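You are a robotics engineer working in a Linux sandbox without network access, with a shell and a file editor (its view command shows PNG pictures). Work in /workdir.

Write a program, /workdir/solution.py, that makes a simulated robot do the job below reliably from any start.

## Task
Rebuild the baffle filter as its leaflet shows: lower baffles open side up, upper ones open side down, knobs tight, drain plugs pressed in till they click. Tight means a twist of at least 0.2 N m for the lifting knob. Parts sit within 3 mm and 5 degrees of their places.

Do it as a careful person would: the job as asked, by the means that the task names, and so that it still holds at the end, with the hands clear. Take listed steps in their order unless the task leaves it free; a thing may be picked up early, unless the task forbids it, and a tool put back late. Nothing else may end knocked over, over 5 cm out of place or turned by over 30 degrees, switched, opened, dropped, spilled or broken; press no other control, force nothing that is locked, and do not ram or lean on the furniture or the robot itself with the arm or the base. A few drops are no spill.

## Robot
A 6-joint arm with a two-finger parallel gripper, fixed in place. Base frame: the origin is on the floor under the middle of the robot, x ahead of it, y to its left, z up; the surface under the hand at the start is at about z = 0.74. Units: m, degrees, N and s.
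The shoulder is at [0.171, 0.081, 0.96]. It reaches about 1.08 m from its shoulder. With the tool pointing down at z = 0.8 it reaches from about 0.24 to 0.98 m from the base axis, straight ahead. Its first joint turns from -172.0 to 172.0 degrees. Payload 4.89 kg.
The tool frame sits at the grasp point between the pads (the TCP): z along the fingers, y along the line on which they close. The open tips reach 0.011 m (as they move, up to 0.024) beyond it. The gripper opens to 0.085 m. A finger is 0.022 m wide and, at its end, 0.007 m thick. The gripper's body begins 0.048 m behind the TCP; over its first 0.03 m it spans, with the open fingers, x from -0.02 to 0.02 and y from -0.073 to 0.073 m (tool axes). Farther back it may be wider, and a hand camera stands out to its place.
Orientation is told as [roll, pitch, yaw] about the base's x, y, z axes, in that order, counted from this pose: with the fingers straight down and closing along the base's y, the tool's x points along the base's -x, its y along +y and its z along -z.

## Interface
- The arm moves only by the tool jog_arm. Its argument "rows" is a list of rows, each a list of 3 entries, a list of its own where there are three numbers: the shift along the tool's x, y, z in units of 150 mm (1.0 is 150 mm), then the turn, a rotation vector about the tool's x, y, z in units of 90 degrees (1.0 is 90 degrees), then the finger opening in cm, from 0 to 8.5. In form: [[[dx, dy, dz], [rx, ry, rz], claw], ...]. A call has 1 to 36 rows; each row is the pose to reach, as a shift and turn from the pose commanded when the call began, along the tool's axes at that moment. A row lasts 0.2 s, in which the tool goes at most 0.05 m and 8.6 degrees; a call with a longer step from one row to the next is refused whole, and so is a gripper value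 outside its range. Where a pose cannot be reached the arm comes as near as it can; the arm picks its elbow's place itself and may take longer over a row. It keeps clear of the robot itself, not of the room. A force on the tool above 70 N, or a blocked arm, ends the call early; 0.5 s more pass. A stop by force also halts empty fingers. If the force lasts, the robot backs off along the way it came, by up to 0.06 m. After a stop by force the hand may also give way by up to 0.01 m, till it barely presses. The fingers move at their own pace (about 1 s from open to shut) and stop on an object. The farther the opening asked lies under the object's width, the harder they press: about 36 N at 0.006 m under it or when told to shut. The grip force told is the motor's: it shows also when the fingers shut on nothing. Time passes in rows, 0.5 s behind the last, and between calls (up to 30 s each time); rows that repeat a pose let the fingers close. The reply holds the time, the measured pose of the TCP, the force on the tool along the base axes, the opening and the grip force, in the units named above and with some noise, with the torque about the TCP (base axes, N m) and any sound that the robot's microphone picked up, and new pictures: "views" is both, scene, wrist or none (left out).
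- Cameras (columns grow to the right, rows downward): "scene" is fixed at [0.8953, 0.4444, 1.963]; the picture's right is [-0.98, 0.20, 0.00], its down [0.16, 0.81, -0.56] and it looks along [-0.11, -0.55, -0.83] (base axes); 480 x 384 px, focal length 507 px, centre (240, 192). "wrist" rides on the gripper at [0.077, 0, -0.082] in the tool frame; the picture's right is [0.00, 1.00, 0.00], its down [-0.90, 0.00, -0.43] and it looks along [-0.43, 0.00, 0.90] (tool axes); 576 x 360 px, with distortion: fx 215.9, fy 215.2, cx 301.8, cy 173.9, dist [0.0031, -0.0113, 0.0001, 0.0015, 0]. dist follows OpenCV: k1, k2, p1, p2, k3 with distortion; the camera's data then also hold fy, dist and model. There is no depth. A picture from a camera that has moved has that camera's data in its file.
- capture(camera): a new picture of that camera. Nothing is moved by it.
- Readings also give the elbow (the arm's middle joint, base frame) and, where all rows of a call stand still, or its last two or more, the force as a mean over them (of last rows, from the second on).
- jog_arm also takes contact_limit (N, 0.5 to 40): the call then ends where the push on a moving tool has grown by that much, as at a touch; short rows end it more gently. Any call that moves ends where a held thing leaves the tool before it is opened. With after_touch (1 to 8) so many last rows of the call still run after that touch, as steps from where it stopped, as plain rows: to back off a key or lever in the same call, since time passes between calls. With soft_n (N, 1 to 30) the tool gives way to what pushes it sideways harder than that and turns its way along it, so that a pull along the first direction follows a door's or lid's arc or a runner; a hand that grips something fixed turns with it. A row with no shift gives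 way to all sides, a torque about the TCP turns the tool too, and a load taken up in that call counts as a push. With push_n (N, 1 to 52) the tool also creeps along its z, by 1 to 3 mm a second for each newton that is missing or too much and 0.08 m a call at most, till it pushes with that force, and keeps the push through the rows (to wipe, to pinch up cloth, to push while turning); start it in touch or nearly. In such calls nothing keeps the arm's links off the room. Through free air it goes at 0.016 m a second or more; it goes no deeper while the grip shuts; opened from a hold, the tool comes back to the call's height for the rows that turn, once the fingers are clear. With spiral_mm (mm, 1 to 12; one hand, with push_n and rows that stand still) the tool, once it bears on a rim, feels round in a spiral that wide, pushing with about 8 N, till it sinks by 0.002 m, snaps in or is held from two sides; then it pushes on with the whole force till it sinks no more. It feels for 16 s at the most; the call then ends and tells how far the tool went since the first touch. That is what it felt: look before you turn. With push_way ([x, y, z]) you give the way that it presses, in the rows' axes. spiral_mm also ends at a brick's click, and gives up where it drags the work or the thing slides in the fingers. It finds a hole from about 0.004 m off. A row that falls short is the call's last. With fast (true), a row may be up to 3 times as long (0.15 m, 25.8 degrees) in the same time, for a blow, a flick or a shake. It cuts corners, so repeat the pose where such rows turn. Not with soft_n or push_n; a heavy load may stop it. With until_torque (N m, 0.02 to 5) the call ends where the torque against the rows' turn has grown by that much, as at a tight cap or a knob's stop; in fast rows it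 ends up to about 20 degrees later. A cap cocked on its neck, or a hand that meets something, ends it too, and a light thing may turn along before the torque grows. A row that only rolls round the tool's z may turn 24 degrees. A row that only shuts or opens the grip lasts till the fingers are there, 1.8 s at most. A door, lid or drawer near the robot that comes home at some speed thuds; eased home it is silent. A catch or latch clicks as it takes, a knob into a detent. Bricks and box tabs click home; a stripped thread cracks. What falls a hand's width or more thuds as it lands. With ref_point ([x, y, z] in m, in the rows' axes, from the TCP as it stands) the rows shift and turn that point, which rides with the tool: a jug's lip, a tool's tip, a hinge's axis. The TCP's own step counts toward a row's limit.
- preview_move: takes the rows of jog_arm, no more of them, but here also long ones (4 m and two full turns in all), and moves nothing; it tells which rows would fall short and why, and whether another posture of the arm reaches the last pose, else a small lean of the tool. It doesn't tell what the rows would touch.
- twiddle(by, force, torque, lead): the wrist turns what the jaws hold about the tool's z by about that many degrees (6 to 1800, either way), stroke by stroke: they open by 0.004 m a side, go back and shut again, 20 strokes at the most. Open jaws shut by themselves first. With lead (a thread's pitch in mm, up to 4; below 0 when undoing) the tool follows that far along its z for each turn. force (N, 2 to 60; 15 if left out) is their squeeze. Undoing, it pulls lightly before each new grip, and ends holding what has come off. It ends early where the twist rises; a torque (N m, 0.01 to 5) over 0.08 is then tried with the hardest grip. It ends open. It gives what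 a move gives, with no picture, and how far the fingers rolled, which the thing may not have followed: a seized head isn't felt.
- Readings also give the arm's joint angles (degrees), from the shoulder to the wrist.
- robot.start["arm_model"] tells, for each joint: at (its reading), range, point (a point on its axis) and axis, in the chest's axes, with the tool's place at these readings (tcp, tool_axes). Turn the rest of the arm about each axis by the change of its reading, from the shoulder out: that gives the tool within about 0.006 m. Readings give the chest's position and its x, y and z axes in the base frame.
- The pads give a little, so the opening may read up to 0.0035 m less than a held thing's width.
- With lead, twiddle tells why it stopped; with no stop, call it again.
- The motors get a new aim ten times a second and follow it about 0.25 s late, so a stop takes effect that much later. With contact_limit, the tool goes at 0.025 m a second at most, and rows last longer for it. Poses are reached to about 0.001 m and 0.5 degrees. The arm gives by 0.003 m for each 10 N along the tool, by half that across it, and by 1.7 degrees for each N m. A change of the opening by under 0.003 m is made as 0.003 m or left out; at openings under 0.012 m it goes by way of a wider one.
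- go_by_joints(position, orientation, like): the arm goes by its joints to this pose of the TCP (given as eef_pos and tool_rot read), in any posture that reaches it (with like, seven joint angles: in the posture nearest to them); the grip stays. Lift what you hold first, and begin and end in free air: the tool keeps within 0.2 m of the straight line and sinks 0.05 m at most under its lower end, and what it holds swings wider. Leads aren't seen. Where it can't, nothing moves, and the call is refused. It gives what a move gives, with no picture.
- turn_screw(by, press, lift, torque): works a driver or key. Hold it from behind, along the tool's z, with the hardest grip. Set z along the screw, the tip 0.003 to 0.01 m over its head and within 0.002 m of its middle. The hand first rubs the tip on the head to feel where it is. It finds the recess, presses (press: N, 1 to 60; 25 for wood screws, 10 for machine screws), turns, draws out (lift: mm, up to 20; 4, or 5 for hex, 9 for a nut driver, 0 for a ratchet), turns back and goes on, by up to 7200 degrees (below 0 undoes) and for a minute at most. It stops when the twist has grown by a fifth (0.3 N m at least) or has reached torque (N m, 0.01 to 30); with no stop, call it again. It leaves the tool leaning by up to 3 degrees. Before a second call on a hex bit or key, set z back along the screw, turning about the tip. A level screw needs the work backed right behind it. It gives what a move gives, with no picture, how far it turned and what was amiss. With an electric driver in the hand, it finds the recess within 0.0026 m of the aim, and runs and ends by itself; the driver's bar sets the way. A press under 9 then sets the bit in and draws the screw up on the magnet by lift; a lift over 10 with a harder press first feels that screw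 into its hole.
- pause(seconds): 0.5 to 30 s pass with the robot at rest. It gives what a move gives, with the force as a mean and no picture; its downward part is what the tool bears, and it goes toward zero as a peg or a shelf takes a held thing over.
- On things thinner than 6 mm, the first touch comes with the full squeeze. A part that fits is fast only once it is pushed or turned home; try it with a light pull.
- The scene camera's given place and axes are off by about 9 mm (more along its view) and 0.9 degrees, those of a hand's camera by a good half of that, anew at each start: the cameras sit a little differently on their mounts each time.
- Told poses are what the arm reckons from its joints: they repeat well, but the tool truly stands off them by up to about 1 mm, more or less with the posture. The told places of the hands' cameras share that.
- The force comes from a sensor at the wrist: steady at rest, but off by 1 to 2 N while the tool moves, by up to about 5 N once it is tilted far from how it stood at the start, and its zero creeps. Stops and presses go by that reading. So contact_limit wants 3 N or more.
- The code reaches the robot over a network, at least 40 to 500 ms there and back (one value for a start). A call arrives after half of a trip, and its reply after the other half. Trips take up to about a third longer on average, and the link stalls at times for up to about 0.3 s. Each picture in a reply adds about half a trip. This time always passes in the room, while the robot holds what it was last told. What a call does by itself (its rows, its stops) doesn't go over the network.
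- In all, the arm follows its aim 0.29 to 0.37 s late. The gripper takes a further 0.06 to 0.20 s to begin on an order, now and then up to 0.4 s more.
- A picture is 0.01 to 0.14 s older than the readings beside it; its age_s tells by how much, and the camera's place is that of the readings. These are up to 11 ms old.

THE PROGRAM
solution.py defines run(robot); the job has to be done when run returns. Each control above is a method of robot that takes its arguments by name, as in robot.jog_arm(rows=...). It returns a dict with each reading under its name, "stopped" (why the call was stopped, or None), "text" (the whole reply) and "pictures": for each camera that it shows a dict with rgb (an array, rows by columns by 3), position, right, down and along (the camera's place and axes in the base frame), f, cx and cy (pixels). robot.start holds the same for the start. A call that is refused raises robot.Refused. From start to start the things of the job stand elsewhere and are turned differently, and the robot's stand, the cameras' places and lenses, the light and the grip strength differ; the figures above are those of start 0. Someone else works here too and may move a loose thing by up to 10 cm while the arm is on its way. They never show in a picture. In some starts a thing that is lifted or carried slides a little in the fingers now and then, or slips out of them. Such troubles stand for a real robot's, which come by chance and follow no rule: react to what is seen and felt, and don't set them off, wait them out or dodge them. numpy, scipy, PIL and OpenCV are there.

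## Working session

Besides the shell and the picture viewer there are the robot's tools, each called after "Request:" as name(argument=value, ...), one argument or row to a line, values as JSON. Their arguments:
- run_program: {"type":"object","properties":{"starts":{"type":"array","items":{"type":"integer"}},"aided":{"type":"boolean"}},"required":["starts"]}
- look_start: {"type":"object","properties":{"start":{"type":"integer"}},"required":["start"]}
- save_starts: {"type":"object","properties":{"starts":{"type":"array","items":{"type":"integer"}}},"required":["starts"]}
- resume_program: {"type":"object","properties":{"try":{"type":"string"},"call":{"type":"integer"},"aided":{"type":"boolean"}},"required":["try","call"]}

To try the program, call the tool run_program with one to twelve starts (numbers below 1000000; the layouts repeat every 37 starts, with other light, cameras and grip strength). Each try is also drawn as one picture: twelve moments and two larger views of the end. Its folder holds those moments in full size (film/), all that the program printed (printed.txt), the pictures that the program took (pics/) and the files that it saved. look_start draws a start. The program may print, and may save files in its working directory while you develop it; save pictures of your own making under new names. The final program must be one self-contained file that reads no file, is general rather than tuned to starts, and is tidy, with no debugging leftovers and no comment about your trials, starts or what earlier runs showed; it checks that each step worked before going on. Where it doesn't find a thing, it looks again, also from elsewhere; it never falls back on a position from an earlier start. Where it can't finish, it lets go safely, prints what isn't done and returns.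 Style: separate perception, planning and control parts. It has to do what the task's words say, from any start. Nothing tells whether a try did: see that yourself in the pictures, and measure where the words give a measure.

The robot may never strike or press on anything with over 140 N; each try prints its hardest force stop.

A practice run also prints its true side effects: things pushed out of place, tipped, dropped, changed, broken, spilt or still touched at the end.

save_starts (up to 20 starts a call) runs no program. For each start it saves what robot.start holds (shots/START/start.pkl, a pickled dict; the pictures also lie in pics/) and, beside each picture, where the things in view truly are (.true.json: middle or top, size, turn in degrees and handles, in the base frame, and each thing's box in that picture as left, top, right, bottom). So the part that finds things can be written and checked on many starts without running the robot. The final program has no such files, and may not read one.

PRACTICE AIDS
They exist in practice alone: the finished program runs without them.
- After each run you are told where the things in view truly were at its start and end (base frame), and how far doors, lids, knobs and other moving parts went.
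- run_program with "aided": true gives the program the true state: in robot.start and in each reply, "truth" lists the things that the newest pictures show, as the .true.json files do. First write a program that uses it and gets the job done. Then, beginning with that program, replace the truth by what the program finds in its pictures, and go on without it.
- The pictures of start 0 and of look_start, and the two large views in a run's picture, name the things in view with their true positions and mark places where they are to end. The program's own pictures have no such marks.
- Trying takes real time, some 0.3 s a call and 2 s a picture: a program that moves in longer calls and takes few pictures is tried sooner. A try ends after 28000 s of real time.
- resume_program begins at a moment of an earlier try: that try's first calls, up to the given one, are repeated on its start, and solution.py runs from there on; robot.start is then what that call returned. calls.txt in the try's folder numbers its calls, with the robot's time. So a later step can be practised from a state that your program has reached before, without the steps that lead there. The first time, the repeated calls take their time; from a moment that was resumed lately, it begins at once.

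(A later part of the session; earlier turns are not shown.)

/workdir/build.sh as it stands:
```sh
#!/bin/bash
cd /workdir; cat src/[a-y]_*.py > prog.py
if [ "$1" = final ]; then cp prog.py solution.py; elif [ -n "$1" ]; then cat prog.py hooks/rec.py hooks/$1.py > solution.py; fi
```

```bash
cd /workdir && cat src/d_parts.py src/g_space.py
```

```text
def settled(ground, shape, pose):
    """The pose lowered and tipped on the ground till its middle sinks no further."""
    for limit in (0.3, 0.2, 0.05):
        arms = shape.points @ pose[:3, :3].T
        arms = arms[arms[:, 2] < np.percentile(arms[:, 2], 60)]
        gaps = arms[:, 2] + pose[2, 3] - ground.height_under(arms + pose[:3, 3])
        lifts = np.c_[np.ones(len(arms)), arms[:, 1], -arms[:, 0]]
        rise, *tip = linprog([1, 0, 0], -lifts, gaps, bounds=[(None, None), (-limit, limit), (-limit, limit)]).x
        pose = nudged(pose, np.array([0, 0, rise, *tip, 0]))
        if np.abs(tip).max() < 0.01:
            break
    return pose


def ways_to_lie(kind, yaw):
    """The orientations in which a part can rest on a level top."""
    if kind.round:
        return [np.eye(4), spin("x", 180)] + [spin("z", turn) @ spin("y", 90) for turn in range(0, 360, 24)]
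    if kind is BAR:
        return [spin("z", yaw), spin("z", yaw + 180)]
    return [spin("z", yaw) @ spin("x", roll) for roll in (0, 180, 90, -90)]


def distinct(poses):
    kept = []
    for pose in poses:
        if all(abs(pose[2, 3] - other[2, 3]) > 1.5 * MM or turn_between(pose, other) > 4 for other in kept):
            kept.append(pose)
    return kept


# How well a picture bears a part out: a score, the share of its edges found and the share of its colour.
Likeness = namedtuple("Likeness", "score edges colour")


def in_sight(view, part):
    """The share of a part that lies inside the picture and clear of the hand."""
    return view.shows(view.project(carry(part.pose, part.shape.points))).mean()


def sharpness(view, part):
    """Pixels for each millimetre of level ground at the part."""
    ray = view.eye - part.position
    return view.focal[0] * MM * ray[2] / dot(ray, ray)


def hollowness(view, baffle):
    """From -1 for a baffle whose top is shaded evenly from side to side, as its back is, to 1 for a trough."""
    x, y = np.meshgrid(np.linspace(-0.07, 0.07, 36), np.linspace(-0.01, 0.01, 21), indexing="ij")
    top = np.sign(baffle.pose[2, 2]) * baffle.shape.size[2] / 2
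    pixels = view.project(carry(baffle.pose, np.dstack([x, y, np.full_like(x, top)])))
    pixels = pixels[view.shows(pixels.reshape(-1, 2)).reshape(x.shape).all(1)]
    if len(pixels) < 10:
        return 0.0
    profile = np.median(np.log(view.sample(view.rgb.astype(np.float32), pixels).mean(2) + 6), axis=0)
    unevenness = np.std(profile - np.polyval(np.polyfit(y[0], profile, 1), y[0]))
    return np.clip(np.log2(unevenness / 0.009 + 1e-6), -1, 1)


def coloured_area(view, part):
    """Where a picture should have the part's own colour; the sides of long parts mirror the ground."""
    if part.kind.round:
        return view.silhouette([part])
    corners = carry(part.pose, box(-0.5, 0.5, -0.5, 0.5, -0.5, 0.5) * part.shape.size)
    upward = part.pose[:3, 1 + np.abs(part.pose[2, 1:3]).argmax()]
    return view.cover([corners[(corners - part.position) @ upward * upward[2] > 0]])


def likeness(view, part, blockers=()):
    points, support = edge_support(view, part.shape, part.pose, blockers)
    inside = coloured_area(view, part) & (view.clear > 0)
    if len(points) < 8 or not inside.any():
        return Likeness(0, 0, 0)
    cells = np.floor(view.project(carry(part.pose, points)) / 2)
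    _, cell, crowd = np.unique(cells @ (1, 4096), return_inverse=True, return_counts=True)
    colour = getattr(view, part.kind.colour)[inside]
    score = ((support - 0.35) / crowd[cell]).sum() + 0.15 * (colour - 0.5).sum()
    if part.kind is BAFFLE:
        upward = part.pose[2, 2]
        score += 25 * hollowness(view, part) * np.sign(upward) if abs(upward) > 0.5 else -25
    return Likeness(score, support.mean(), colour.mean())


def plausible(like):
    return like.edges > 0.45 and like.colour > 0.55


def resting_prior(kind, pose, uneven):
    if kind.round:
        return Prior(pose, LEVEL, (10, 10, 0.6), (5, 5, 30) if uneven else (1.5, 1.5, 30))
    if uneven:
        return Prior(pose, pose[:3, :3], (20, 20, 0.5), (1, 0.4, 10))
    return Prior(pose, LEVEL, (20, 20, 0.1), (0.05, 0.05, 10))


def identify(kind, views, spot, ground, blockers):
    """The part, resting as it best fits the views, that the first of them shows at a spot."""
    view, shape = views[0], kind.shape
    ray = spot[:3, 3] - view.eye
    heights = ground.height_under(carry(spot, shape.points * ((2, 2, 1) if kind.round else (1.1, 1.5, 1))))
    low, high = heights.min(), min(heights.max(), ground.bench[2, 3] + 0.045)
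    uneven = high - low > 2 * MM

    def on_level(way, level):
        heights = shape.points @ way[2, :3]
        shown = 0 if kind.round else heights.max()
        along = (level - heights.min() + shown - view.eye[2]) / ray[2]
        return make_pose(view.eye + ray * along - UP * shown, way[:3, :3])

    def slid(pose):
        return slide(view, shape, pose, 5 * MM, MM, (0,) if kind.round else (-2, 0, 2))

    def best(poses, count, views):
        def score(pose):
            return sum(likeness(each, Thing(shape, pose, kind), blockers).score for each in views)
        return sorted(poses, key=score)[-count:]

    guesses = best([slid(on_level(way, (low + high) / 2)) for way in ways_to_lie(kind, heading(spot))], 4, views[:1])
    if uneven:
        nudges = [shift(x * 3 * MM, y * 3 * MM) for x, y in ((1, 0), (-1, 0), (0, 1), (0, -1))]
        starts = [nudge @ shift(*ray * (level - (low + high) / 2) / ray[2]) @ guess
                  for guess, level, nudge in product(guesses, (low, high), nudges)]
        guesses = best([slid(pose) for pose in distinct(settled(ground, shape, pose) for pose in starts)], 8, views)
    fits = [fit_pose(shape, views, resting_prior(kind, pose, uneven), (3, 2, 1.5), blockers) for pose in guesses]
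    return Thing(shape, best(fits, 1, views)[0], kind, tuple(views))


def spots_of(kind, view, bench, explained):
    """Level poses at which the picture has a patch of the part's colour and size, the best first."""
    height, cell = (9 * MM, 2 * MM) if kind.round else (12 * MM, 3 * MM)
    top = TopView(view, bench @ shift(*TABLE_MIDDLE, height), TABLE_SIZE / 2 - 8 * MM, cell)
    open_ground = top.seen & (top.draw(explained) < 0.5) & (np.linalg.norm(top.points - view.eye, axis=2) < 0.55)
    evidence = (top.draw(getattr(view, kind.colour)) - 0.3) * open_ground
    size = kind.shape.size[:2]
    if kind.round:
        scores, yaws = top.search(evidence, [(size * 0.8, 1), (size * 1.5, 0), (size * 2.2, -0.8)], [0])
    else:
        scores, yaws = top.search(evidence, [(size, 1), (size + 0.02, -0.5)], range(0, 180, 4))
    for _ in range(kind.count + 2):
        if scores.max() < 0.45:
            return
        spot = top.best_pose(scores, yaws)
        yield spot
        away = np.abs(carry(inverse(spot), top.points)[..., :2])
        scores[(away < size * 0.8).all(2)] = 0


class Stock:
    """What is known of the bench: the frame, the parts that lie loose and the parts that are fitted."""

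    def __init__(self, bench, frame):
        self.bench, self.frame = bench, Thing(FRAME, frame)
        self.loose, self.fitted = [], []

    def terrain(self, without=None):
        others = [part for part in self.loose if part is not without]
        return Terrain(self.bench, [Thing(HOLDERS, self.bench), self.frame, *self.fitted, *others])

    @cached_property
    def ground(self):
        return Terrain(self.bench, [self.frame])

    def measure(self, part, view):
        """Fit a loose part anew where it was last seen. Tells whether it is still there."""
        top = 0 if part.kind.round else part.shape.size[2] / 2
        spot = make_pose(part.position + UP * top) @ spin("z", heading(part.pose))
        fits = [identify(part.kind, views, spot, self.ground, [self.frame]) for views in ([view], [view, *part.views[:2]])]
        alone, joint = (likeness(view, fit, [self.frame]) for fit in fits)
        fit, like = (fits[1], joint) if joint.edges > alone.edges - 0.15 else (fits[0], alone)
        if plausible(like):
            part.pose, part.views = fit.pose, fit.views
        return plausible(like)

    def update(self, view, target=None):
        """Take in a view: check the parts that it should show, measure the target, add parts that are new."""
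        blockers = [self.frame]
        for part in list(self.loose):
            sharper = sharpness(view, part) / max(sharpness(earlier, part) for earlier in part.views)
            due = in_sight(view, part) > 0.8 and sharper > 0.6 and (
                sharper > 1.15 or not plausible(likeness(view, part, blockers)))
            if (due or part is target) and not self.measure(part, view):
                self.loose.remove(part)
        explained = view.silhouette([self.frame, Thing(LEAFLET, self.bench), *self.fitted, *self.loose], 1)
        for kind in (BAR, BAFFLE, KNOB, PLUG):
            for spot in spots_of(kind, view, self.bench, explained):
                part = identify(kind, [view], spot, self.ground, blockers)
                outline = view.silhouette([part], 1)
                if plausible(likeness(view, part, blockers)) and explained[outline].mean() < 0.45:
                    explained = explained | outline
                    if in_sight(view, part) > 0.9 and sharpness(view, part) > 0.35:
                        self.loose.append(part)


# =====================================================================================
# Planning
# =====================================================================================

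Posture = namedtuple("Posture", "reachable roll zero_roll joints")


class Kinematics:
    """The arm's posture for a tool pose: three parallel joints, a wrist set off to the side, a roll joint."""

    SIDE_OFFSET, WRIST_LINK, HAND_LENGTH = 0.134, 0.100, 0.242
    SPAN = (0.25, 0.808)
    ROLL_LIMIT = 170

    def __init__(self, start):
        self.shoulder = np.add(start["chest position"], start["arm_model"]["point"][0])

    def posture(self, tools, slack=0):
        """Whether the poses can be reached, their last joint's angle and zero, and the wrist joints' places.

        With slack 1 the margins of reach are given up, as is fine for poses that are only passed through.
        """
        along, tool_x = tools[..., :3, 2], tools[..., :3, 0]
        wrist = tools[..., :3, 3] - self.HAND_LENGTH * along - self.shoulder
        radius = np.hypot(wrist[..., 0], wrist[..., 1])
        base = np.arctan2(wrist[..., 1], wrist[..., 0]) - np.arcsin(self.SIDE_OFFSET / np.maximum(radius, 0.15))
        side = np.stack([-np.sin(base), np.cos(base), np.zeros_like(base)], -1)
        zero_roll = unit(np.cross(side, along))
        link = wrist + self.WRIST_LINK * zero_roll
        forearm = link - self.SIDE_OFFSET * side
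        span = np.linalg.norm(forearm, axis=-1)
        roll = np.degrees(np.arctan2(dot(np.cross(zero_roll, tool_x), along), dot(zero_roll, tool_x)))
        reachable = ((span > self.SPAN[0]) & (span < self.SPAN[1] + 6 * MM * slack) & (radius > 0.3 - 0.05 * slack)
                     & (np.abs(roll) < self.ROLL_LIMIT + 4 * slack) & (np.abs(dot(side, along)) < 0.9))
        return Posture(reachable, roll, zero_roll, np.stack([wrist, link, forearm], -2) + self.shoulder)

    def blend(self, start, goal, fractions):
        """Poses on the straight way between two, turned so that the last joint never passes its stop."""
        fractions = np.asarray(fractions)[:, None]
        tools = start + fractions[..., None] * (goal - start)
        along = tools[:, :3, 2] = unit(tools[:, :3, 2])
        first, last = self.posture(np.stack([start, goal])).roll
        roll, zero = np.radians(first + fractions * (last - first)), self.posture(tools).zero_roll
        tools[:, :3, 0] = zero * np.cos(roll) + np.cross(along, zero) * np.sin(roll)
        tools[:, :3, 1] = np.cross(along, tools[:, :3, 0])
        return tools

    def radius(self, positions):
        return np.linalg.norm((positions - self.shoulder)[..., :2], axis=-1)


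def surface_points(solids, spacing):
    """Points along the edges and the face diagonals of convex solids (mm in, metres out)."""
    points = []
    for corners in map(np.asarray, solids):
        for i, j in {tuple(sorted(pair)) for face in ConvexHull(corners).simplices for pair in zip(face, np.roll(face, 1))}:
            count = int(np.linalg.norm(corners[i] - corners[j]) / spacing) + 2
            points.append(np.linspace(corners[i], corners[j], count))
    points = np.vstack(points)
    return points[np.unique(np.round(points / (spacing / 2)), axis=0, return_index=True)[1]] * MM


@lru_cache(maxsize=None)
def hand_points(opening_mm):
    """Points on the fingertips and on the rest of the hand, in the tool's axes."""
    fingers = finger_solids(opening_mm * MM)
    tips = surface_points(fingers[:4], 4)
    tips = np.vstack([tips[tips[:, 2] > tip_depth(opening_mm * MM) - 30 * MM], np.vstack(fingers[:2]) * MM])
    return tips, surface_points(fingers[4:] + PALM + HAND_CAMERA + HAND_BLOCK, 24)


JOINT_BALL = 0.068 * unit(np.array([p for p in product((-1, 0, 1), (-1, 0, 1), (-1, 0)) if any(p)], float))


class Terrain:
    """The height of everything that the arm can run into, on a millimetre grid over the bench."""

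    CORNER, CELLS = np.array([-0.50, -0.70]), (950, 1450)

    def __init__(self, bench, things):
        self.bench, self.into_bench = bench, inverse(bench)
        layer = np.full(self.CELLS, -MAT_THICKNESS, np.float32)
        solids = [carry(self.into_bench @ thing.pose, corners)
                  for thing in (Thing(MAT, bench), *things) for corners in thing.shape.corners]
        for corners in sorted(solids, key=lambda corners: corners[:, 2].max()):
            outline = np.round((corners[:, 1::-1] - self.CORNER[::-1]) / MM).astype(np.int32)
            cv2.fillConvexPoly(layer, cv2.convexHull(outline), float(corners[:, 2].max()))
        self.heights = np.maximum(layer, self.room())

    @classmethod
    @lru_cache(maxsize=None)
    def room(cls):
        """Table, leaflet and walls."""
        x, y = (cls.CORNER[k] + np.arange(cls.CELLS[k]) * MM for k in (0, 1))
        x, y = x[:, None], y[None]
        leaflet = np.clip((x - LEAFLET_FOOT) * LEAFLET_SLOPE, 0, 0.28) * (y > LEAFLET_SIDES[0]) * (y < LEAFLET_SIDES[1])
        return np.where((x > BACK_WALL) | (y < RIGHT_WALL), 3.0, leaflet - MAT_THICKNESS).astype(np.float32)

    @cached_property
    def tight(self):
        return cv2.dilate(self.heights, np.ones((3, 3), np.uint8))

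    @cached_property
    def wide(self):
        return cv2.dilate(self.heights, np.ones((19, 19), np.uint8))

    @cached_property
    def room_around(self):
        """Each cell's distance from the nearest thing, step or table edge."""
        level = self.heights[::3, ::3]
        steps = cv2.morphologyEx(level, cv2.MORPH_GRADIENT, np.ones((3, 3), np.uint8)) > MM
        free = (level < MM) & ~steps
        free[:int((TABLE_FRONT - self.CORNER[0]) / MM / 3)] = False
        free[:, int((TABLE_LEFT - self.CORNER[1]) / MM / 3):] = False
        room = cv2.distanceTransform(free.astype(np.uint8), cv2.DIST_L2, 3) * 3 * MM
        return room.repeat(3, 0).repeat(3, 1)

    def read(self, grid, points):
        """A grid's values under points given in the bench's axes."""
        i, j = (np.clip(((points[..., k] - self.CORNER[k]) / MM + 0.5).astype(int), 0, self.CELLS[k] - 1) for k in (0, 1))
        return grid[i, j]

    def under(self, grid, points):
        return self.read(grid, carry(self.into_bench, points))

    def height_under(self, points):
        return self.under(self.heights, points) + self.bench[2, 3]

    def gap(self, grid, poses, points, floor=-1.0):
        """For each pose, the least height of its points over a grid."""
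        poses = self.into_bench @ poses
        placed = points @ poses[:, :3, :3].transpose(0, 2, 1) + poses[:, None, :3, 3]
        return (placed[..., 2] - np.maximum(self.read(grid, placed), floor)).min(1)


class Space:
    """Where the arm can be, and how it gets there."""

    TIP_GAP, BULK_GAP, TRAVEL_GAP = 1.2 * MM, 4 * MM, 14 * MM
    UNSEEN = 20 * MM    # on its way the hand stays over anything this high that may have been put down

    def __init__(self, kinematics, terrain):
        self.kinematics, self.terrain = kinematics, terrain

    def joint_gap(self, posture):
        balls = make_pose(posture.joints.reshape(-1, 3))
        return self.terrain.gap(self.terrain.wide, balls, JOINT_BALL).reshape(-1, 3).min(1)

    def fits(self, tools, openings, tips=True):
        """Which tool poses can be reached without touching anything, at each of the given openings."""
        terrain = self.terrain
        posture = self.kinematics.posture(tools)
        good = posture.reachable & (self.joint_gap(posture) > self.BULK_GAP)
        for opening in openings:
            tip_points, bulk_points = hand_points(round(opening / MM))
            if tips:
                good[good] = terrain.gap(terrain.tight, tools[good], tip_points) > self.TIP_GAP
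            good[good] = terrain.gap(terrain.wide, tools[good], bulk_points) > self.BULK_GAP
        return good

    def shortfall(self, tools, width):
        """How far each pose has to be raised for the fingertips to clear, shut on a part and opened from it."""
        gaps = [self.terrain.gap(self.terrain.tight, tools, hand_points(round(opening / MM))[0])
                for opening in (width, release_opening(width))]
        return np.maximum(1.01 * self.TIP_GAP - np.min(gaps, axis=0), 0)

    def lift_needed(self, tools, opening, load=()):
        """How far each pose has to be raised to be safe for travel."""
        points = np.vstack([*hand_points(round(opening / MM)), *load])
        gaps = self.terrain.gap(self.terrain.wide, tools, points, floor=self.UNSEEN)
        return np.maximum(self.TRAVEL_GAP - np.minimum(gaps, self.joint_gap(self.kinematics.posture(tools))), 0)

    def arch(self, start, goal, opening, load):
        """The straight way between two poses, bent up over what lies between; None if that fails."""
        fractions = np.linspace(0, 1, 49)
        tools = self.kinematics.blend(start, goal, fractions)
        lift = self.lift_needed(tools, opening, load)
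        if lift.max() > 0.2:
            return None
        corners = np.r_[np.c_[fractions, lift], [(0, -1), (1, -1)]]
        top = np.sort([i for i in ConvexHull(corners).vertices if i < len(lift)])
        tools[:, 2, 3] += np.interp(fractions, fractions[top], lift[top])
        return tools if self.kinematics.posture(tools, slack=1).reachable.all() else None

    def route(self, start, goal, opening, load=()):
        """Legs of poses that lead clear of everything from start to goal; near a wall by way of the middle."""
        arches = [self.arch(start, goal, opening, load)]
        if arches[0] is None:
            middle = carry(self.terrain.bench, (-0.1, 0, 0.16))
            stops = [start, *(self.upright_at(middle, pose) for pose in (start, goal)), goal]
            arches = [self.arch(a, b, opening, load) for a, b in zip(stops, stops[1:])]
            if any(arch is None for arch in arches):
                return None
        legs, here = [], start
        for arch in arches:
            legs += [np.stack([here, arch[0]]), arch]
            here = arch[-1]
        return legs + [np.stack([here, goal])]

    def upright_at(self, position, like):
        """The pose at a position with the fingers down and the last joint as in another pose."""
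        upright = make_pose(position) @ FINGERS_DOWN
        return upright @ spin("z", self.kinematics.posture(like).roll - self.kinematics.posture(upright).roll)

    def viewpoint(self, points, lens, start, yaws=range(0, 360, 15), tried=()):
        """A free tool pose from which the hand's camera sees the points whole, steeply and from near by.

        `lens` is a view taken with the tool at the origin; `tried` are camera places to keep away from.
        """
        middle = points.mean(0)
        axes = np.array([spin("z", yaw) @ FINGERS_DOWN @ spin("y", pitch) for yaw in yaws for pitch in range(0, 49, 12)])
        rays = unit(np.array([(0, row, 1) for row in (-0.4, -0.25, -0.1)])) @ lens.camera[:3, :3].T
        aims = (lens.eye + np.multiply.outer((0.17, 0.21, 0.25, 0.3, 0.35, 0.41), rays)).reshape(-1, 3)
        tools = (shift(*middle) @ axes[:, None] @ make_pose(-aims)).reshape(-1, 4, 4)
        local = (points - tools[:, None, :3, 3]) @ tools[:, :3, :3]
        missed = 1 - lens.sample(lens.clear, lens.project(local)).mean(1)
        sights = (tools @ lens.camera)[:, :3, 3] - middle
        turn = self.kinematics.posture(tools).roll - self.kinematics.posture(start).roll
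        costs = (25 * missed + np.linalg.norm(sights, axis=1) / 0.06 + (angle_between(sights, UP) / 20) ** 2
                 + np.abs(turn) / 120 + distance(tools, start) / 0.5)
        for eye in tried:
            costs += 10 * (angle_between(sights, eye - middle) < 22)
        for chunk in np.array_split(tools[np.argsort(costs)], 20):
            chunk = chunk[self.fits(chunk, [FULLY_OPEN])]
            chunk = chunk[self.lift_needed(chunk, FULLY_OPEN) == 0]
            if len(chunk):
                return chunk[0]
        return None
```

```bash
cd /workdir && cat src/h_moves.py src/m_control.py; cat tp.py dv.py hooks/rec.py hooks/survey.py
```

```text
# A place in the frame for one part. `poses` are the part's equivalent poses there, in the frame's axes.
# It is lined up `hover` above them, comes to rest `rest` above them, and may be let go `drop` higher still.
Seat = namedtuple("Seat", "name kind poses hover rest drop")


def seat_at(name, kind, place, orientation, turns, hover, rest=0, drop=0):
    poses = shift(*np.multiply(place, MM)) @ spin("z", np.array(turns, float)) @ orientation
    return Seat(name, kind, poses, hover * MM, rest * MM, drop * MM)


ANY_TURN = range(0, 360, 15)
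SEATS = (
    [seat_at(f"lower baffle {k + 1}", BAFFLE, (46 * k - 115, 0, 13), np.eye(4), (90, 270), 40, drop=12) for k in range(6)]
    + [seat_at(f"upper baffle {k + 1}", BAFFLE, (46 * k - 92, 0, 21), spin("x", 180), (90, 270), 40) for k in range(5)]
    + [seat_at(f"keeper bar {k + 1}", BAR, (0, 86.3 * side, 33.4), np.eye(4), [90 - 90 * side], 28)
       for k, side in enumerate((1, -1))]
    + [seat_at(f"knob {k + 1}", KNOB, (0, 94 * side, 56.8), np.eye(4), ANY_TURN, 18, rest=5.6)
       for k, side in enumerate((1, -1))]
    + [seat_at(f"drain plug {k + 1}", PLUG, (147.4 * side, 0, 28.1), np.eye(4), ANY_TURN, 24, rest=7)
       for k, side in enumerate((1, -1))])

LEAN_AT_SEAT = {BAFFLE: 13, BAR: 13, KNOB: 4, PLUG: 36}
BITE = {BAFFLE: 3.5 * MM, BAR: 4 * MM, KNOB: 5.5 * MM, PLUG: 3.5 * MM}    # from a grip's middle to the fingertips
LOOK_BACK = 65 * MM    # how far behind a grasp the hand stops for a last look

# A way to close the jaws on a part: a pose with y across the grip, its width, and the tool's allowed rolls.
Grip = namedtuple("Grip", "pose width rolls cost")

# A tool pose with the opening to come in with, and the part's pose in the tool's axes once the jaws are shut.
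Grasp = namedtuple("Grasp", "tool opening width held cost")

# Taking a part to a tool pose, at its seat or (seat is None) at a free spot.
Move = namedtuple("Move", "part grasp tool seat cost")


def grip_pose(middle, across, inward=-UP):
    inward = unit(inward - across * dot(inward, across))
    return make_pose(middle, np.c_[np.cross(across, inward), across, inward])


def grips_on(part):
    """Across the head or end to end for a round part; across a long one, or on one wall of a trough."""
    size, (_, y, z) = part.shape.size, part.pose[:3, :3].T
    if part.kind.round:
        if abs(z[2]) > 0.9:
            return [Grip(grip_pose(part.position, unit(np.cross(z, way[:3, 0]))), size[0], [0], 0)
                    for way in spin("z", range(0, 180, 15))]
        ends = Grip(grip_pose(carry(part.pose, (0, 0, -4.5 * MM)), z), size[2], [0, 12, -12], 4)
        return [Grip(grip_pose(part.position, unit(np.cross(z, UP))), size[0], [0, 15, -15], 0), ends]
    if abs(z[2]) < 0.5:
        return []
    up, grips = z * np.sign(z[2]), []
    for along in np.array([0, 10, -10, 25, -25, 45, -45]) * MM:
        middle = carry(part.pose, (along, 0, 0)) + up * (size[2] / 2 - BITE[part.kind])
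        grips.append(Grip(grip_pose(middle, y, -up), size[1], [0, 10, -10], 0))
        if part.kind is BAFFLE and z[2] > 0:
            grips += [Grip(grip_pose(middle + y * side, y, -up), 1.3 * MM, range(-32, 33, 8), 4)
                      for side in (14.35 * MM, -14.35 * MM)]
    return grips


def grasps_on(part):
    """Every grasp worth trying, as stacks, whatever is in the way."""
    pitches = [0, 12, -12, 24, -24, 36, -33] + ([48, 57, 60] if part.kind.round else [])
    stacks = []
    for grip in grips_on(part):
        choices = product((0, 180), grip.rolls, pitches, (0, 5.5, -5.5) if part.kind.round else [0], (16, 10, 7))
        flip, roll, pitch, aside, room = np.array(list(choices)).T
        corner = -np.sign(pitch) * np.minimum(np.abs(pitch) / 9, 5.5)
        pad = np.clip(corner + aside, -5.5, 5.5) * MM
        hand = spin("y", pitch) @ shift(-pad, 0, BITE[part.kind] - tip_depth(grip.width))
        start = grip.pose @ spin("z", flip)
        tool, held = start @ spin("x", roll) @ hand, inverse(start @ hand) @ part.pose
        cost = (grip.cost + np.abs(roll) / 10 + np.abs(pitch) / 30 + np.abs(aside) / 5 + (16 - room) / 5
                + angle_between(tool[:, :3, 2], -UP) / 30)
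        if not part.kind.round:
            under_camera = part.shape.size[0] / 2 + held[:, 0, 3] - 0.075
            cost += np.abs(held[:, 0, 3]) / 0.05 + np.abs(under_camera) / 0.03
        opening = np.maximum(grip.width + room * MM, 12.5 * MM)
        stacks.append(Grasp(tool, opening, np.full(len(tool), grip.width), held, cost))
    return Grasp(*map(np.concatenate, zip(*stacks))) if stacks else None


def release_opening(width):
    return max(width + 7 * MM, 12.5 * MM)


def tool_for(goal, held, kind, tool):
    """The tool pose nearest to `tool` that brings a held part to one of the goal's equivalent poses."""
    now = tool @ held
    if kind.round:
        return make_pose(goal[0, :3, 3], aligning(now[:3, 2], goal[0, :3, 2]) @ now[:3, :3]) @ inverse(held)
    return goal[turn_between(goal, now).argmin()] @ inverse(held)


class Planner:
    """Chooses how a part gets to its seat: straight there, or first to a free spot where it lies better."""

    def __init__(self, kinematics, stock, start, failures=()):
        self.kinematics, self.stock, self.start, self.failures = kinematics, stock, start, failures
        self.crowded = Space(kinematics, stock.terrain())
        self.without = lru_cache(lambda part: Space(kinematics, stock.terrain(without=part)))

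    def turning(self, tools, start):
        return np.abs(self.kinematics.posture(tools).roll - self.kinematics.posture(start).roll) / 240

    def free_grasps(self, part, free, crowded, wanted):
        """The wanted grasps that the hand can come to and shut in, the cheapest first."""
        every = grasps_on(part)
        if every is None:
            return
        costs = every.cost + self.turning(every.tool, self.start) + distance(every.tool, self.start) / 0.6
        for failure in self.failures:
            costs += 3 * ((distance(every.tool, failure) < 6 * MM) & (turn_between(every.tool, failure) < 10))
        order = np.argsort(costs)
        order = order[(wanted(every.held) & self.kinematics.posture(every.tool).reachable)[order]]
        for chunk in np.array_split(order, len(order) // 60 + 1):
            good = np.zeros(len(chunk), bool)
            for opening, width in set(zip(every.opening[chunk], every.width[chunk])):
                alike = (every.opening[chunk] == opening) & (every.width[chunk] == width)
                tools = every.tool[chunk[alike]]
                checks = [free.fits(tools, [width]), crowded.fits(tools, [opening])]
                checks += [crowded.fits(tools @ shift(z=-back), [opening]) for back in (LOOK_BACK, LOOK_BACK / 2)]
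                good[alike] = np.all(checks, axis=0) & self.kinematics.posture(raised(tools, 0.04), slack=1).reachable
            for i in chunk[good]:
                yield Grasp(every.tool[i], every.opening[i], every.width[i], every.held[i], costs[i])

    def cheapest(self, part, grasps, space, seat, placings):
        """The best pairing of a grasp with one of its placings, which are (tool poses, costs)."""
        best = None
        for count, grasp in enumerate(grasps):
            if best is not None and grasp.cost + 0.5 > best.cost or count > 150:
                break
            tools, costs = placings(grasp)
            costs = costs + grasp.cost + self.turning(tools, grasp.tool) + angle_between(tools[:, :3, 2], -UP) / 30
            good = self.kinematics.posture(raised(tools, 0.05)).reachable
            good[good] = space.fits(tools[good], [grasp.width, release_opening(grasp.width)])
            if good.any() and (best is None or costs[good].min() < best.cost):
                best = Move(part, grasp, tools[good][costs[good].argmin()], seat, costs[good].min())
        return best

    def to_seat(self, part, seat, free, crowded):
        goals = raised(self.stock.frame.pose @ seat.poses, seat.rest)
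        upward = goals[0, 2, :3]

        def wanted(held):
            return angle_between(held[:, :3, :3] @ upward, -UP) <= LEAN_AT_SEAT[part.kind]

        def placings(grasp):
            tools = goals @ inverse(grasp.held)
            drops = np.minimum(free.shortfall(tools, grasp.width), seat.drop)
            return raised(tools, drops), drops / 0.01

        return self.cheapest(part, self.free_grasps(part, free, crowded, wanted), free, seat, placings)

    def free_spots(self, part, terrain):
        """Up to three level spots with room for the part and the hand, well within reach."""
        need = max(part.shape.size[0] / 2 + 8 * MM, 0.045)
        grid = np.mgrid[TABLE_FRONT:BACK_WALL:0.02, RIGHT_WALL:TABLE_LEFT:0.02, 0:1].reshape(3, -1).T
        room = terrain.read(terrain.room_around, grid)
        grid[:, 2] = terrain.read(terrain.heights, grid)
        spots, room = carry(terrain.bench, grid[room > need]), room[room > need]
        costs = (np.linalg.norm(spots - part.position, axis=1) / 0.25 - np.minimum(room - need, 0.05) / 0.015
                 + (np.abs(self.kinematics.radius(spots) - 0.62) / 0.13) ** 2 + 2 * (spots[:, 2] < terrain.bench[2, 3] - MM))
        chosen = []
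        for spot in spots[np.argsort(costs)]:
            if len(chosen) < 3 and all(np.linalg.norm(spot - other) > 0.12 for other in chosen):
                chosen.append(spot)
        return chosen

    def to_spot(self, part, goals, free):
        """A move that sets the part down in one of these poses; a round part may be spun about its own axis."""
        if not goals:
            return None
        goals, upward = np.array(goals), goals[0][2, :3]
        rolls_over = part.kind.round and abs(upward[2]) < 0.5

        def spins(held):
            """The turn about its axis that leaves a lying part with the tool above it."""
            if not rolls_over:
                return np.broadcast_to(np.eye(4), held.shape)
            back = -held[..., 2, :3]
            return spin("z", np.degrees(np.arctan2(upward[1], upward[0]) - np.arctan2(back[..., 1], back[..., 0])))

        def wanted(held):
            return angle_between((held @ inverse(spins(held)))[:, :3, :3] @ upward, -UP) <= 46

        def placings(grasp):
            return goals @ spins(grasp.held) @ inverse(grasp.held), np.arange(len(goals)) / len(goals)

        return self.cheapest(part, self.free_grasps(part, free, self.crowded, wanted), free, None, placings)

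    def resting_poses(self, part, way, spots):
        height = -(part.shape.points @ way[2, :3]).min()
        return [shift(*spot + UP * height) @ spin("z", yaw) @ way for spot in spots for yaw in range(0, 360, 30)]

    def staged(self, part, seat):
        """A move to a free spot that brings the part nearer to a pose from which it can be seated."""
        free = self.without(part)
        spots = self.free_spots(part, free.terrain)
        if not part.kind.round:
            return self.to_spot(part, self.resting_poses(part, make_pose(axes=seat.poses[0, :3, :3]), spots), free)
        lying = self.resting_poses(part, spin("y", 90), spots)
        if part.kind is KNOB:
            upright = self.resting_poses(part, np.eye(4), spots)
            move = self.to_spot(part, upright, free)
            if move is not None:
                return move
            handy = [pose for pose in lying[:12] if self.to_spot(replace(part, pose=pose), upright, free)]
        else:
            onward = [(self.to_seat(replace(part, pose=pose), seat, free, free), pose) for pose in lying[:24]]
            onward = sorted((each for each in onward if each[0] is not None), key=lambda each: each[0].cost)
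            handy = [pose for _, pose in onward]
        return self.to_spot(part, handy, free) or self.to_spot(part, lying, free)

    def plan(self, parts, seat):
        """The next move toward filling a seat with one of these parts, or None."""
        parts = sorted(parts, key=lambda part: self.kinematics.radius(part.position))
        moves = []
        for part in parts:
            move = self.to_seat(part, seat, self.without(part), self.crowded)
            if move is not None:
                moves.append(move)
                if move.cost < 3:
                    break
        for part in parts:
            moves = moves or [move for move in [self.staged(part, seat)] if move is not None]
        return min(moves, key=lambda move: move.cost, default=None)


# =====================================================================================
# Control
# =====================================================================================

class Interrupted(Exception):
    """A move ended before its goal."""


def paced(poses, stride, turn, eased=False):
    """One pose a row along a chain of poses, at a mean stride and turn for each row."""
    efforts = np.maximum(distance(poses[:-1], poses[1:]) / stride, turn_between(poses[:-1], poses[1:]) / turn)
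    marks = np.r_[0, np.cumsum(efforts + 1e-9)]
    if marks[-1] < 0.004:
        return []
    count = int(np.ceil(marks[-1]))
    shares = np.arange(1, count + 1) / count
    if eased:
        shares = shares * shares * (3 - 2 * shares)
    rows = []
    for place in np.interp(shares * marks[-1], marks, np.arange(len(poses))):
        i = min(int(place), len(poses) - 2)
        rows.append(nudged(poses[i], step_between(poses[i], poses[i + 1]) * (place - i)))
    return rows


class Arm:
    """Sends poses to the robot and keeps track of the pose last commanded."""

    def __init__(self, robot):
        self.robot, self.reading = robot, robot.start
        self.aim, self.opening = self.tool, min(robot.start["gripper_width"], FULLY_OPEN)

    @property
    def tool(self):
        return tool_pose(self.reading)

    @property
    def width(self):
        return self.reading["gripper_width"]

    @property
    def force(self):
        return np.array(self.reading.get("mean force", self.reading["force"]))

    @property
    def roll(self):
        return self.reading["joint angles"][-1]

    def jog(self, rows, **options):
        """One call; rows are (shift, rotation vector, opening) from the commanded pose, in the tool's axes."""
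        table = [[[float(x) / 0.15 for x in move], [float(x) / 90 for x in turn], float(opening) * 100]
                 for move, turn, opening in rows]
        self.reading = self.robot.jog_arm(rows=table, **options)
        move, turn, self.opening = rows[-1]
        self.aim = self.aim @ make_pose(move, Rotation.from_rotvec(turn, degrees=True).as_matrix())
        if self.reading["stopped"]:
            self.aim = self.tool
        return self.reading

    def follow(self, steps, picture=False, **options):
        """Go through (pose, opening) steps, a row each. Tells why it stopped early, or None."""
        steps = list(steps) + [steps[-1]] * (2 if picture else 0)
        while steps:
            rows, into_tool = [], inverse(self.aim)
            while steps and len(rows) < 36 and (not rows or turn_between(self.aim, steps[0][0]) < 150):
                pose, opening = steps.pop(0)
                local = into_tool @ pose
                rows.append((local[:3, 3], Rotation.from_matrix(local[:3, :3]).as_rotvec(degrees=True), opening))
            views = {"views": "wrist"} if picture and not steps else {}
            if self.jog(rows, **options, **views)["stopped"]:
                return self.reading["stopped"]
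        return None

    def travel(self, legs, opening=None, picture=False):
        """Go along legs through free air; the fingers change to the opening on the way."""
        opening = self.opening if opening is None else opening
        poses = [pose for leg in legs for pose in paced(leg, 0.05, 14, eased=True)] or [legs[-1][-1]]
        stop = self.follow([(pose, opening) for pose in poses], picture, fast=True)
        if stop:
            raise Interrupted(stop)
        self.aim = nudged(self.aim, 0.3 * step_between(self.aim, self.tool))

    def line(self, poses, stride, opening=None):
        """Steps along straight lines from the commanded pose through the given ones."""
        opening = self.opening if opening is None else opening
        legs = [paced(np.stack(pair), stride, 6) for pair in zip([self.aim, *poses], poses)]
        return [(pose, opening) for leg in legs for pose in leg] or [(poses[-1], opening)]

    def feel(self, poses, force):
        """Creep through the poses till something pushes back; tells whether it did."""
        return self.follow(self.line(poses, 5 * MM), contact_limit=force) is not None

    def grip(self, opening):
        self.follow([(self.aim, opening)])
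        return self.width

    def hold_still(self):
        """Stand still for a picture."""
        if self.follow([(self.aim, self.opening)], picture=True):
            self.follow([(self.aim, self.opening)], picture=True)
from dv import *
def one(s):
    st=true_stock(s); r=load(f'shots/{s}/start.pkl'); kin=Kinematics(r); here=tool_pose(r); o=f'{s}: '; t0=time.time(); tm=0
    for seat in SEATS:
        for k in range(5):
            up=(st.frame.pose@seat.poses[0])[2,2]
            parts=[p for p in st.loose if p.kind is seat.kind and (p.kind.round or p.pose[2,2]*up>0)]
            if not parts: o+='-'; break
            t1=time.time(); pl=Planner(kin,st,here); m=pl.plan(parts,seat); tm=max(tm,time.time()-t1)
            if m is None: o+=f' NONE({seat.name}) '; st.loose.remove(parts[0]); break
            g=m.grasp; lean=angle_between(g.tool[:3,2],-UP)
            if pl.crowded.route(here,g.tool@shift(z=-LOOK_BACK),g.opening) is None: o+=' NOROUTE1 '
            load_=[carry(g.held,m.part.shape.points[::5])]
            if pl.without(m.part).route(raised(g.tool,.02),raised(m.tool,.03),g.width,load_) is None: o+=' NOROUTE2 '
            odd=lean>3 or g.width<.005 or m.seat is None or g.opening-g.width<.015
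            o+=(f" {seat.kind.name[:2] if seat.kind is not KNOB else 'KN'}[{'S ' if m.seat is None else ''}{lean:.0f}>{angle_between(m.tool[:3,2],-UP):.0f} w{g.width*1000:.0f}+{(g.opening-g.width)*1000:.0f}] " if odd else '.')
            here=raised(m.tool,.06); m.part.pose=m.tool@g.held
            if m.seat is not None:
                m.part.pose[2,3]=(st.frame.pose@seat.poses[0])[2,3]; st.loose.remove(m.part); st.fitted.append(m.part); break
        else: o+=' LOOP '
    return o.replace('  ',' ')+f' {time.time()-t0:.0f}s max {tm:.1f}'
if __name__=='__main__':
    from multiprocessing import Pool
    cv2.setNumThreads(1)
    for l in Pool(2).imap(one,[int(a) for a in sys.argv[1:]] or range(37)): print(l)
from prog import *
import pickle,glob,time,json,sys
np.set_printoptions(precision=4,suppress=True,linewidth=200)
def load(f): return pickle.load(open(f,'rb'))
def canvas(view,s=2,g=0.7): return cv2.resize(((view.rgb[:,:,::-1]/255.)**g*255).astype('uint8'),None,fx=s,fy=s,interpolation=cv2.INTER_CUBIC)
def draw(img,view,shape,pose,col=(0,255,0),r=1):
    s=img.shape[0]/view.rgb.shape[0]
    i=shape.visible(carry(inverse(pose),view.eye)); uv=view.project(carry(pose,shape.points[i]))
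    for u in (uv+.5)*s-.5: cv2.circle(img,tuple(np.round(u).astype(int)),r,col,-1)
    return img
def outline(img,mask,col=(0,0,255)):
    m=cv2.resize(mask.astype('uint8'),img.shape[1::-1],interpolation=cv2.INTER_NEAREST); cs,_=cv2.findContours(m,cv2.RETR_LIST,cv2.CHAIN_APPROX_NONE); cv2.drawContours(img,cs,-1,col,1); return img
def sheet(ims,cols,out='v/a.png'):
    H=max(i.shape[0] for i in ims);W=max(i.shape[1] for i in ims)
    ims=[cv2.copyMakeBorder(i,0,H-i.shape[0],0,W-i.shape[1],cv2.BORDER_CONSTANT) for i in ims]
    while len(ims)%cols: ims.append(np.zeros_like(ims[0]))
    cv2.imwrite('/workdir/'+out,np.vstack([np.hstack(ims[i:i+cols]) for i in range(0,len(ims),cols)]))
def tool_of(r): return make_pose(r['eef_pos'],Rotation.from_euler('xyz',r['tool_rot'],degrees=True).as_matrix())@FINGERS_DOWN
def true_bench(s):
    T=json.load(open(f'/workdir/shots/{s%37}/pics/000_scene.true.json'))['things']
    up=[t for t in T if t['name']=='baffle' and t['tilt']==180]
    c=np.mean([t['centre'] for t in up],0); yaw=(up[0]['yaw']+270)%180-90
    f=shift(*c)@spin('z',yaw)@shift(-0.036,0.3,-0.007)
    return f@shift(0.0657),f@spin('z',90),T
def log(d):
    f=open(glob.glob('/workdir/runs/'+d+'*/log.pkl')[0] if not d.endswith('.pkl') else d,'rb'); o=[]
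    while True:
        try: o.append(pickle.load(f))
        except EOFError: return o
import os
def dataset(name):
    """calibrated views of a run: cam, bench, frame, views, truth"""
    L=log(name); s=int(name.split('start')[1]); cam=WristCamera(L[0][2]); bench,frame,T=true_bench(s)
    cf=f'/workdir/v/mount_{name}.npy'
    if not os.path.exists(cf):
        V=[cam.view(r) for n,k,r in L[:4]]; F=[find_frame(v,bench,True) for v in V]; ok=[i for i in range(4) if F[i] is not None]
        fr=cam.calibrate([V[i] for i in ok],[F[i] for i in ok]); np.save(cf,np.stack([cam.mount,fr]))
    cam.mount,fr=np.load(cf); cam.calibrated=True
    return cam,bench,fr,[cam.view(r) for n,k,r in L if r.get('pictures',{}).get('wrist')],T
SETS=['009_start0','009_start2']+[f'010_start{s}' for s in (40, 41, 43, 45, 48, 54, 59, 65, 66, 69)]
def crop(im,view,p,half=40):
    s=im.shape[0]/360; u=(view.project(np.array(p))+.5)*s
    return cv2.getRectSubPix(im,(int(2*half*s),int(2*half*s)),(float(u[0]),float(u[1])))
NM={BAFFLE:'baffle',BAR:'keeper bar',KNOB:'lifting knob',PLUG:'drain plug'}
def true_stock(s,rng=None):
    bench,frame,T=true_bench(s); st=Stock(bench,frame); g=st.ground
    for t in T:
        kind=[k for k in NM if NM[k]==t['name']]
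        if not kind: continue
        kind=kind[0]; c=np.array(t['centre'])
        if kind.round:
            yaw=t['yaw'] if rng is None else rng.uniform(0,360)
            p=make_pose(c)@spin('z',yaw)@spin('y',t['tilt'])@shift(z=.0045)
        else:
            p=make_pose(c)@spin('z',t['yaw']+(90 if kind is BAFFLE else 0))@spin('x',180*(t['tilt']>90))
            if 3<t['tilt']<90: p=settled(g,kind.shape,p)
        st.loose.append(Thing(kind.shape,p,kind))
    return st


# ---- development recorder ----
import pickle as _pk, time as _tm
class _Rec:
    def __init__(s,robot): s._r=robot; s.start=robot.start; s.Refused=robot.Refused; s.n=0; s.f=open('log.pkl','wb'); _pk.dump(('start',{},robot.start),s.f)
    def __getattr__(s,name):
        fn=getattr(s._r,name)
        def call(**kw):
            r=fn(**kw); s.n+=1; _pk.dump((name,kw,r),s.f); s.f.flush(); return r
        return call

def run(robot):
    robot=_Rec(robot)
    arm=Arm(robot); cam=WristCamera(robot.start); kin=Kinematics(robot.start)
    pic=robot.start['pictures']['scene']
    bench=find_bench([View(pic,told_camera(pic))],shift(0.55,0,0.75),(0.7,1.1),range(0,180,3))
    space=Space(kin,Terrain(bench,[]))
    def go(goal,op):
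        arm.travel(space.route(arm.aim,goal,0.085),op,picture=True)
        return cam.view(arm.reading)
    def look(target,eye,yaw=None):
        goal=space.viewpoint(target,eye,cam.mount,arm.aim,0.085,yaw)
        return None if goal is None else go(goal,0.085)
    views=[cam.view(robot.start)]
    target=carry(bench,(-0.0657,0,0.015))
    for turn in (90,0,-90):
        yaw=heading(bench)+turn
        views.append(look(target,target+(spin('z',yaw)[:3,:3]@((-0.11,0,0.27) if turn else (-0.06,0,0.24))),yaw))
    found=[(v,find_frame(v,bench,True)) for v in views if v is not None]
    seen=[f is not None for v,f in found]
    found=[(v,f) for v,f in found if f is not None]
    frame=cam.calibrate([v for v,f in found],[f for v,f in found])
    if not all(seen) or frame is None: print(seen,cam.calibrated)
    T=robot.start['truth']; spots=[]
    for y in (0.34,-0.38):
        target=carry(bench,(0.02,y,0))
        v=look(target,target+carry(spin('z',heading(bench)),(-0.06,0,0.34)))
        if y>0:
            odd=sorted([t for t in T if t['name']=='baffle' and t['tilt']<90],key=lambda t:-t['tilt']-abs(carry(inverse(bench),t['centre'])[0])*10)
            close=[(t['centre'],t['yaw']) for t in odd[:2]]
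        else:
            close=[(t['centre'],None) for t in T if 'knob' in t['name']]
            top=TopView(v,bench@shift(0,-0.42,0.005),(0.3,0.19),2*MM)
            sc=cv2.blur(top.draw(v.red)*top.seen,(5,5))
            for k in range(2):
                if sc.max()<0.5: print('no plug'); break
                i=np.unravel_index(sc.argmax(),sc.shape); close.append((top.points[i],None)); cv2.circle(sc,(int(i[1]),int(i[0])),9,0,-1)
        rng=np.random.default_rng(int(abs(bench[0,3])*1e5))
        for c,yaw in close:
            yaws=rng.permutation(np.arange(0,360,20)) if yaw is None else [yaw,yaw+180]
            tools=np.array([make_pose(c)@spin('z',a)@FINGERS_DOWN@spin('y',b)@shift(0,0,-0.075) for b in (0,24,-24,36) for a in yaws])
            ok=space.fits(tools,[0.046])&(np.abs(kin.posture(tools).roll-arm.roll)<130)
            if ok.any() and space.route(arm.aim,tools[ok][0],0.085): go(tools[ok][0],0.046)
```

```bash
cd /workdir && export OMP_NUM_THREADS=1 OPENBLAS_NUM_THREADS=1 && ./build.sh && time python3 tp.py
```

```text
0: ... ba[12>12 w30+16] ba[16>12 w30+16] NONE(lower baffle 6) ......... dr[57>31 w16+16] - 1s max 0.1
1: ..... ba[15>0 w1+16] ..... ke[0>0 w30+10] .. KN[S 12>12 w27+16] . dr[S 0>0 w16+16] dr[57>33 w16+16] - 1s max 0.3
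2: .... ba[12>12 w30+16] ba[S 33>33 w1+16] ......... KN[S 15>16 w27+16] KN[S 48>42 w27+16] . dr[60>30 w16+16] - 1s max 0.2
3: .... ba[12>12 w30+16] ba[24>0 w1+11] ......... dr[S 0>0 w16+16] dr[57>33 w16+16] - 1s max 0.3
4: ..... ba[32>0 w1+16] ......... dr[S 0>0 w16+16] dr[57>33 w16+16] - 1s max 0.3
5: ..... ba[10>0 w30+16] ......... dr[S 0>0 w16+16] dr[57>33 w16+16] - 1s max 0.2
6: .... ba[12>12 w30+16] ba[23>0 w30+16] ........ KN[S 24>24 w27+16] KN[S 48>42 w27+16] . dr[S 0>0 w16+16] dr[60>30 w16+16] - 1s max 0.2
7: ba[7>0 w30+16] .............. NONE(drain plug 1) - 1s max 0.4
8: .............. NONE(knob 2) dr[S 0>0 w16+16] dr[60>30 w16+16] - 1s max 0.3
9: ..... ba[10>0 w30+16] ......... dr[57>33 w16+16] - 1s max 0.0
10: ..... ba[5>0 w30+16] ......... dr[S 0>0 w16+16] dr[60>30 w16+16] - 1s max 0.2
11: ..... ba[9>0 w1+16] ........ NONE(knob 2) dr[57>33 w16+16] - 1s max 0.2
12: ..... ba[10>0 w30+16] ......... dr[S 24>24 w16+16] dr[57>33 w16+16] - 1s max 0.2
13: .... ba[12>12 w30+16] ba[14>12 w1+16] ......... dr[S 0>0 w16+16] dr[60>30 w16+16] - 1s max 0.2
14: . ba[11>0 w30+16] ... ba[5>0 w1+16] ......... dr[57>33 w16+16] - 1s max 0.1
15: ba[7>0 w30+16] .............. dr[S 0>23 w16+16] dr[60>30 w16+16] - 1s max 0.2
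16: ba[7>0 w30+16] .... ba[10>0 w30+16] ........ KN[S 36>36 w27+7] . dr[60>30 w16+16] - 1s max 0.1
17: .............. NONE(knob 2) dr[S 0>0 w16+7] dr[60>30 w16+16] - 1s max 0.3
18: ............... dr[57>33 w16+16] - 1s max 0.1
19: .... ba[12>12 w30+16] ba[14>12 w1+16] ......... NONE(drain plug 1) - 1s max 0.3
20: ............... dr[S 0>3 w16+16] dr[57>33 w16+16] - 1s max 0.2
21: .... ba[12>12 w30+16] ba[20>12 w1+11] ......... dr[S 0>0 w16+16] dr[57>33 w16+16] - 1s max 0.2
22: .... ba[10>0 w30+16] ba[14>12 w1+16] ........ KN[S 0>0 w27+16] KN[S 48>42 w27+16] . NONE(drain plug 1) - 1s max 0.2
23: ..... ba[10>0 w30+16] ......... dr[S 12>0 w21+16] dr[60>30 w16+16] - 1s max 0.2
24: .... ba[12>12 w30+16] ba[S 29>33 w30+16] ......... KN[S 12>12 w27+16] . dr[S 24>0 w21+16] dr[60>30 w16+16] - 1s max 0.2
25: . ba[19>0 w30+16] ............. dr[S 0>0 w16+16] dr[60>30 w16+16] - 1s max 0.2
26: ..... ba[13>0 w1+16] ......... NONE(drain plug 1) - 1s max 0.4
27: ..... ba[14>12 w1+16] ......... dr[S 24>24 w16+16] dr[57>33 w16+16] - 1s max 0.2
28: ba[9>0 w30+16] ............. NONE(knob 2) dr[57>33 w16+16] - 1s max 0.2
29: ba[14>0 w30+16] .... ba[25>0 w1+16] .........-- 0s max 0.0
30: ba[19>0 w30+16] .... ba[10>0 w30+16] ........ KN[S 24>24 w27+16] . dr[S 0>0 w16+16] dr[60>30 w16+16] - 1s max 0.2
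31: . ba[11>0 w30+16] ............. dr[57>33 w16+16] - 1s max 0.1
32: ..... ba[10>0 w30+16] ........ NONE(knob 2) dr[S 0>0 w16+16] dr[57>33 w16+16] - 1s max 0.2
33: ba[7>0 w30+16] .............. dr[S 0>0 w16+16] dr[60>30 w16+16] - 1s max 0.2
34: ..... ba[20>12 w1+11] ........ KN[S 12>12 w27+16] .-- 1s max 0.0
35: ............... dr[S 0>0 w16+16] dr[60>30 w16+16] - 1s max 0.2
36: ............... dr[S 0>0 w16+16] dr[60>30 w16+16] - 1s max 0.2
real	0m15.234s
user	0m27.085s
sys	0m0.526s
```

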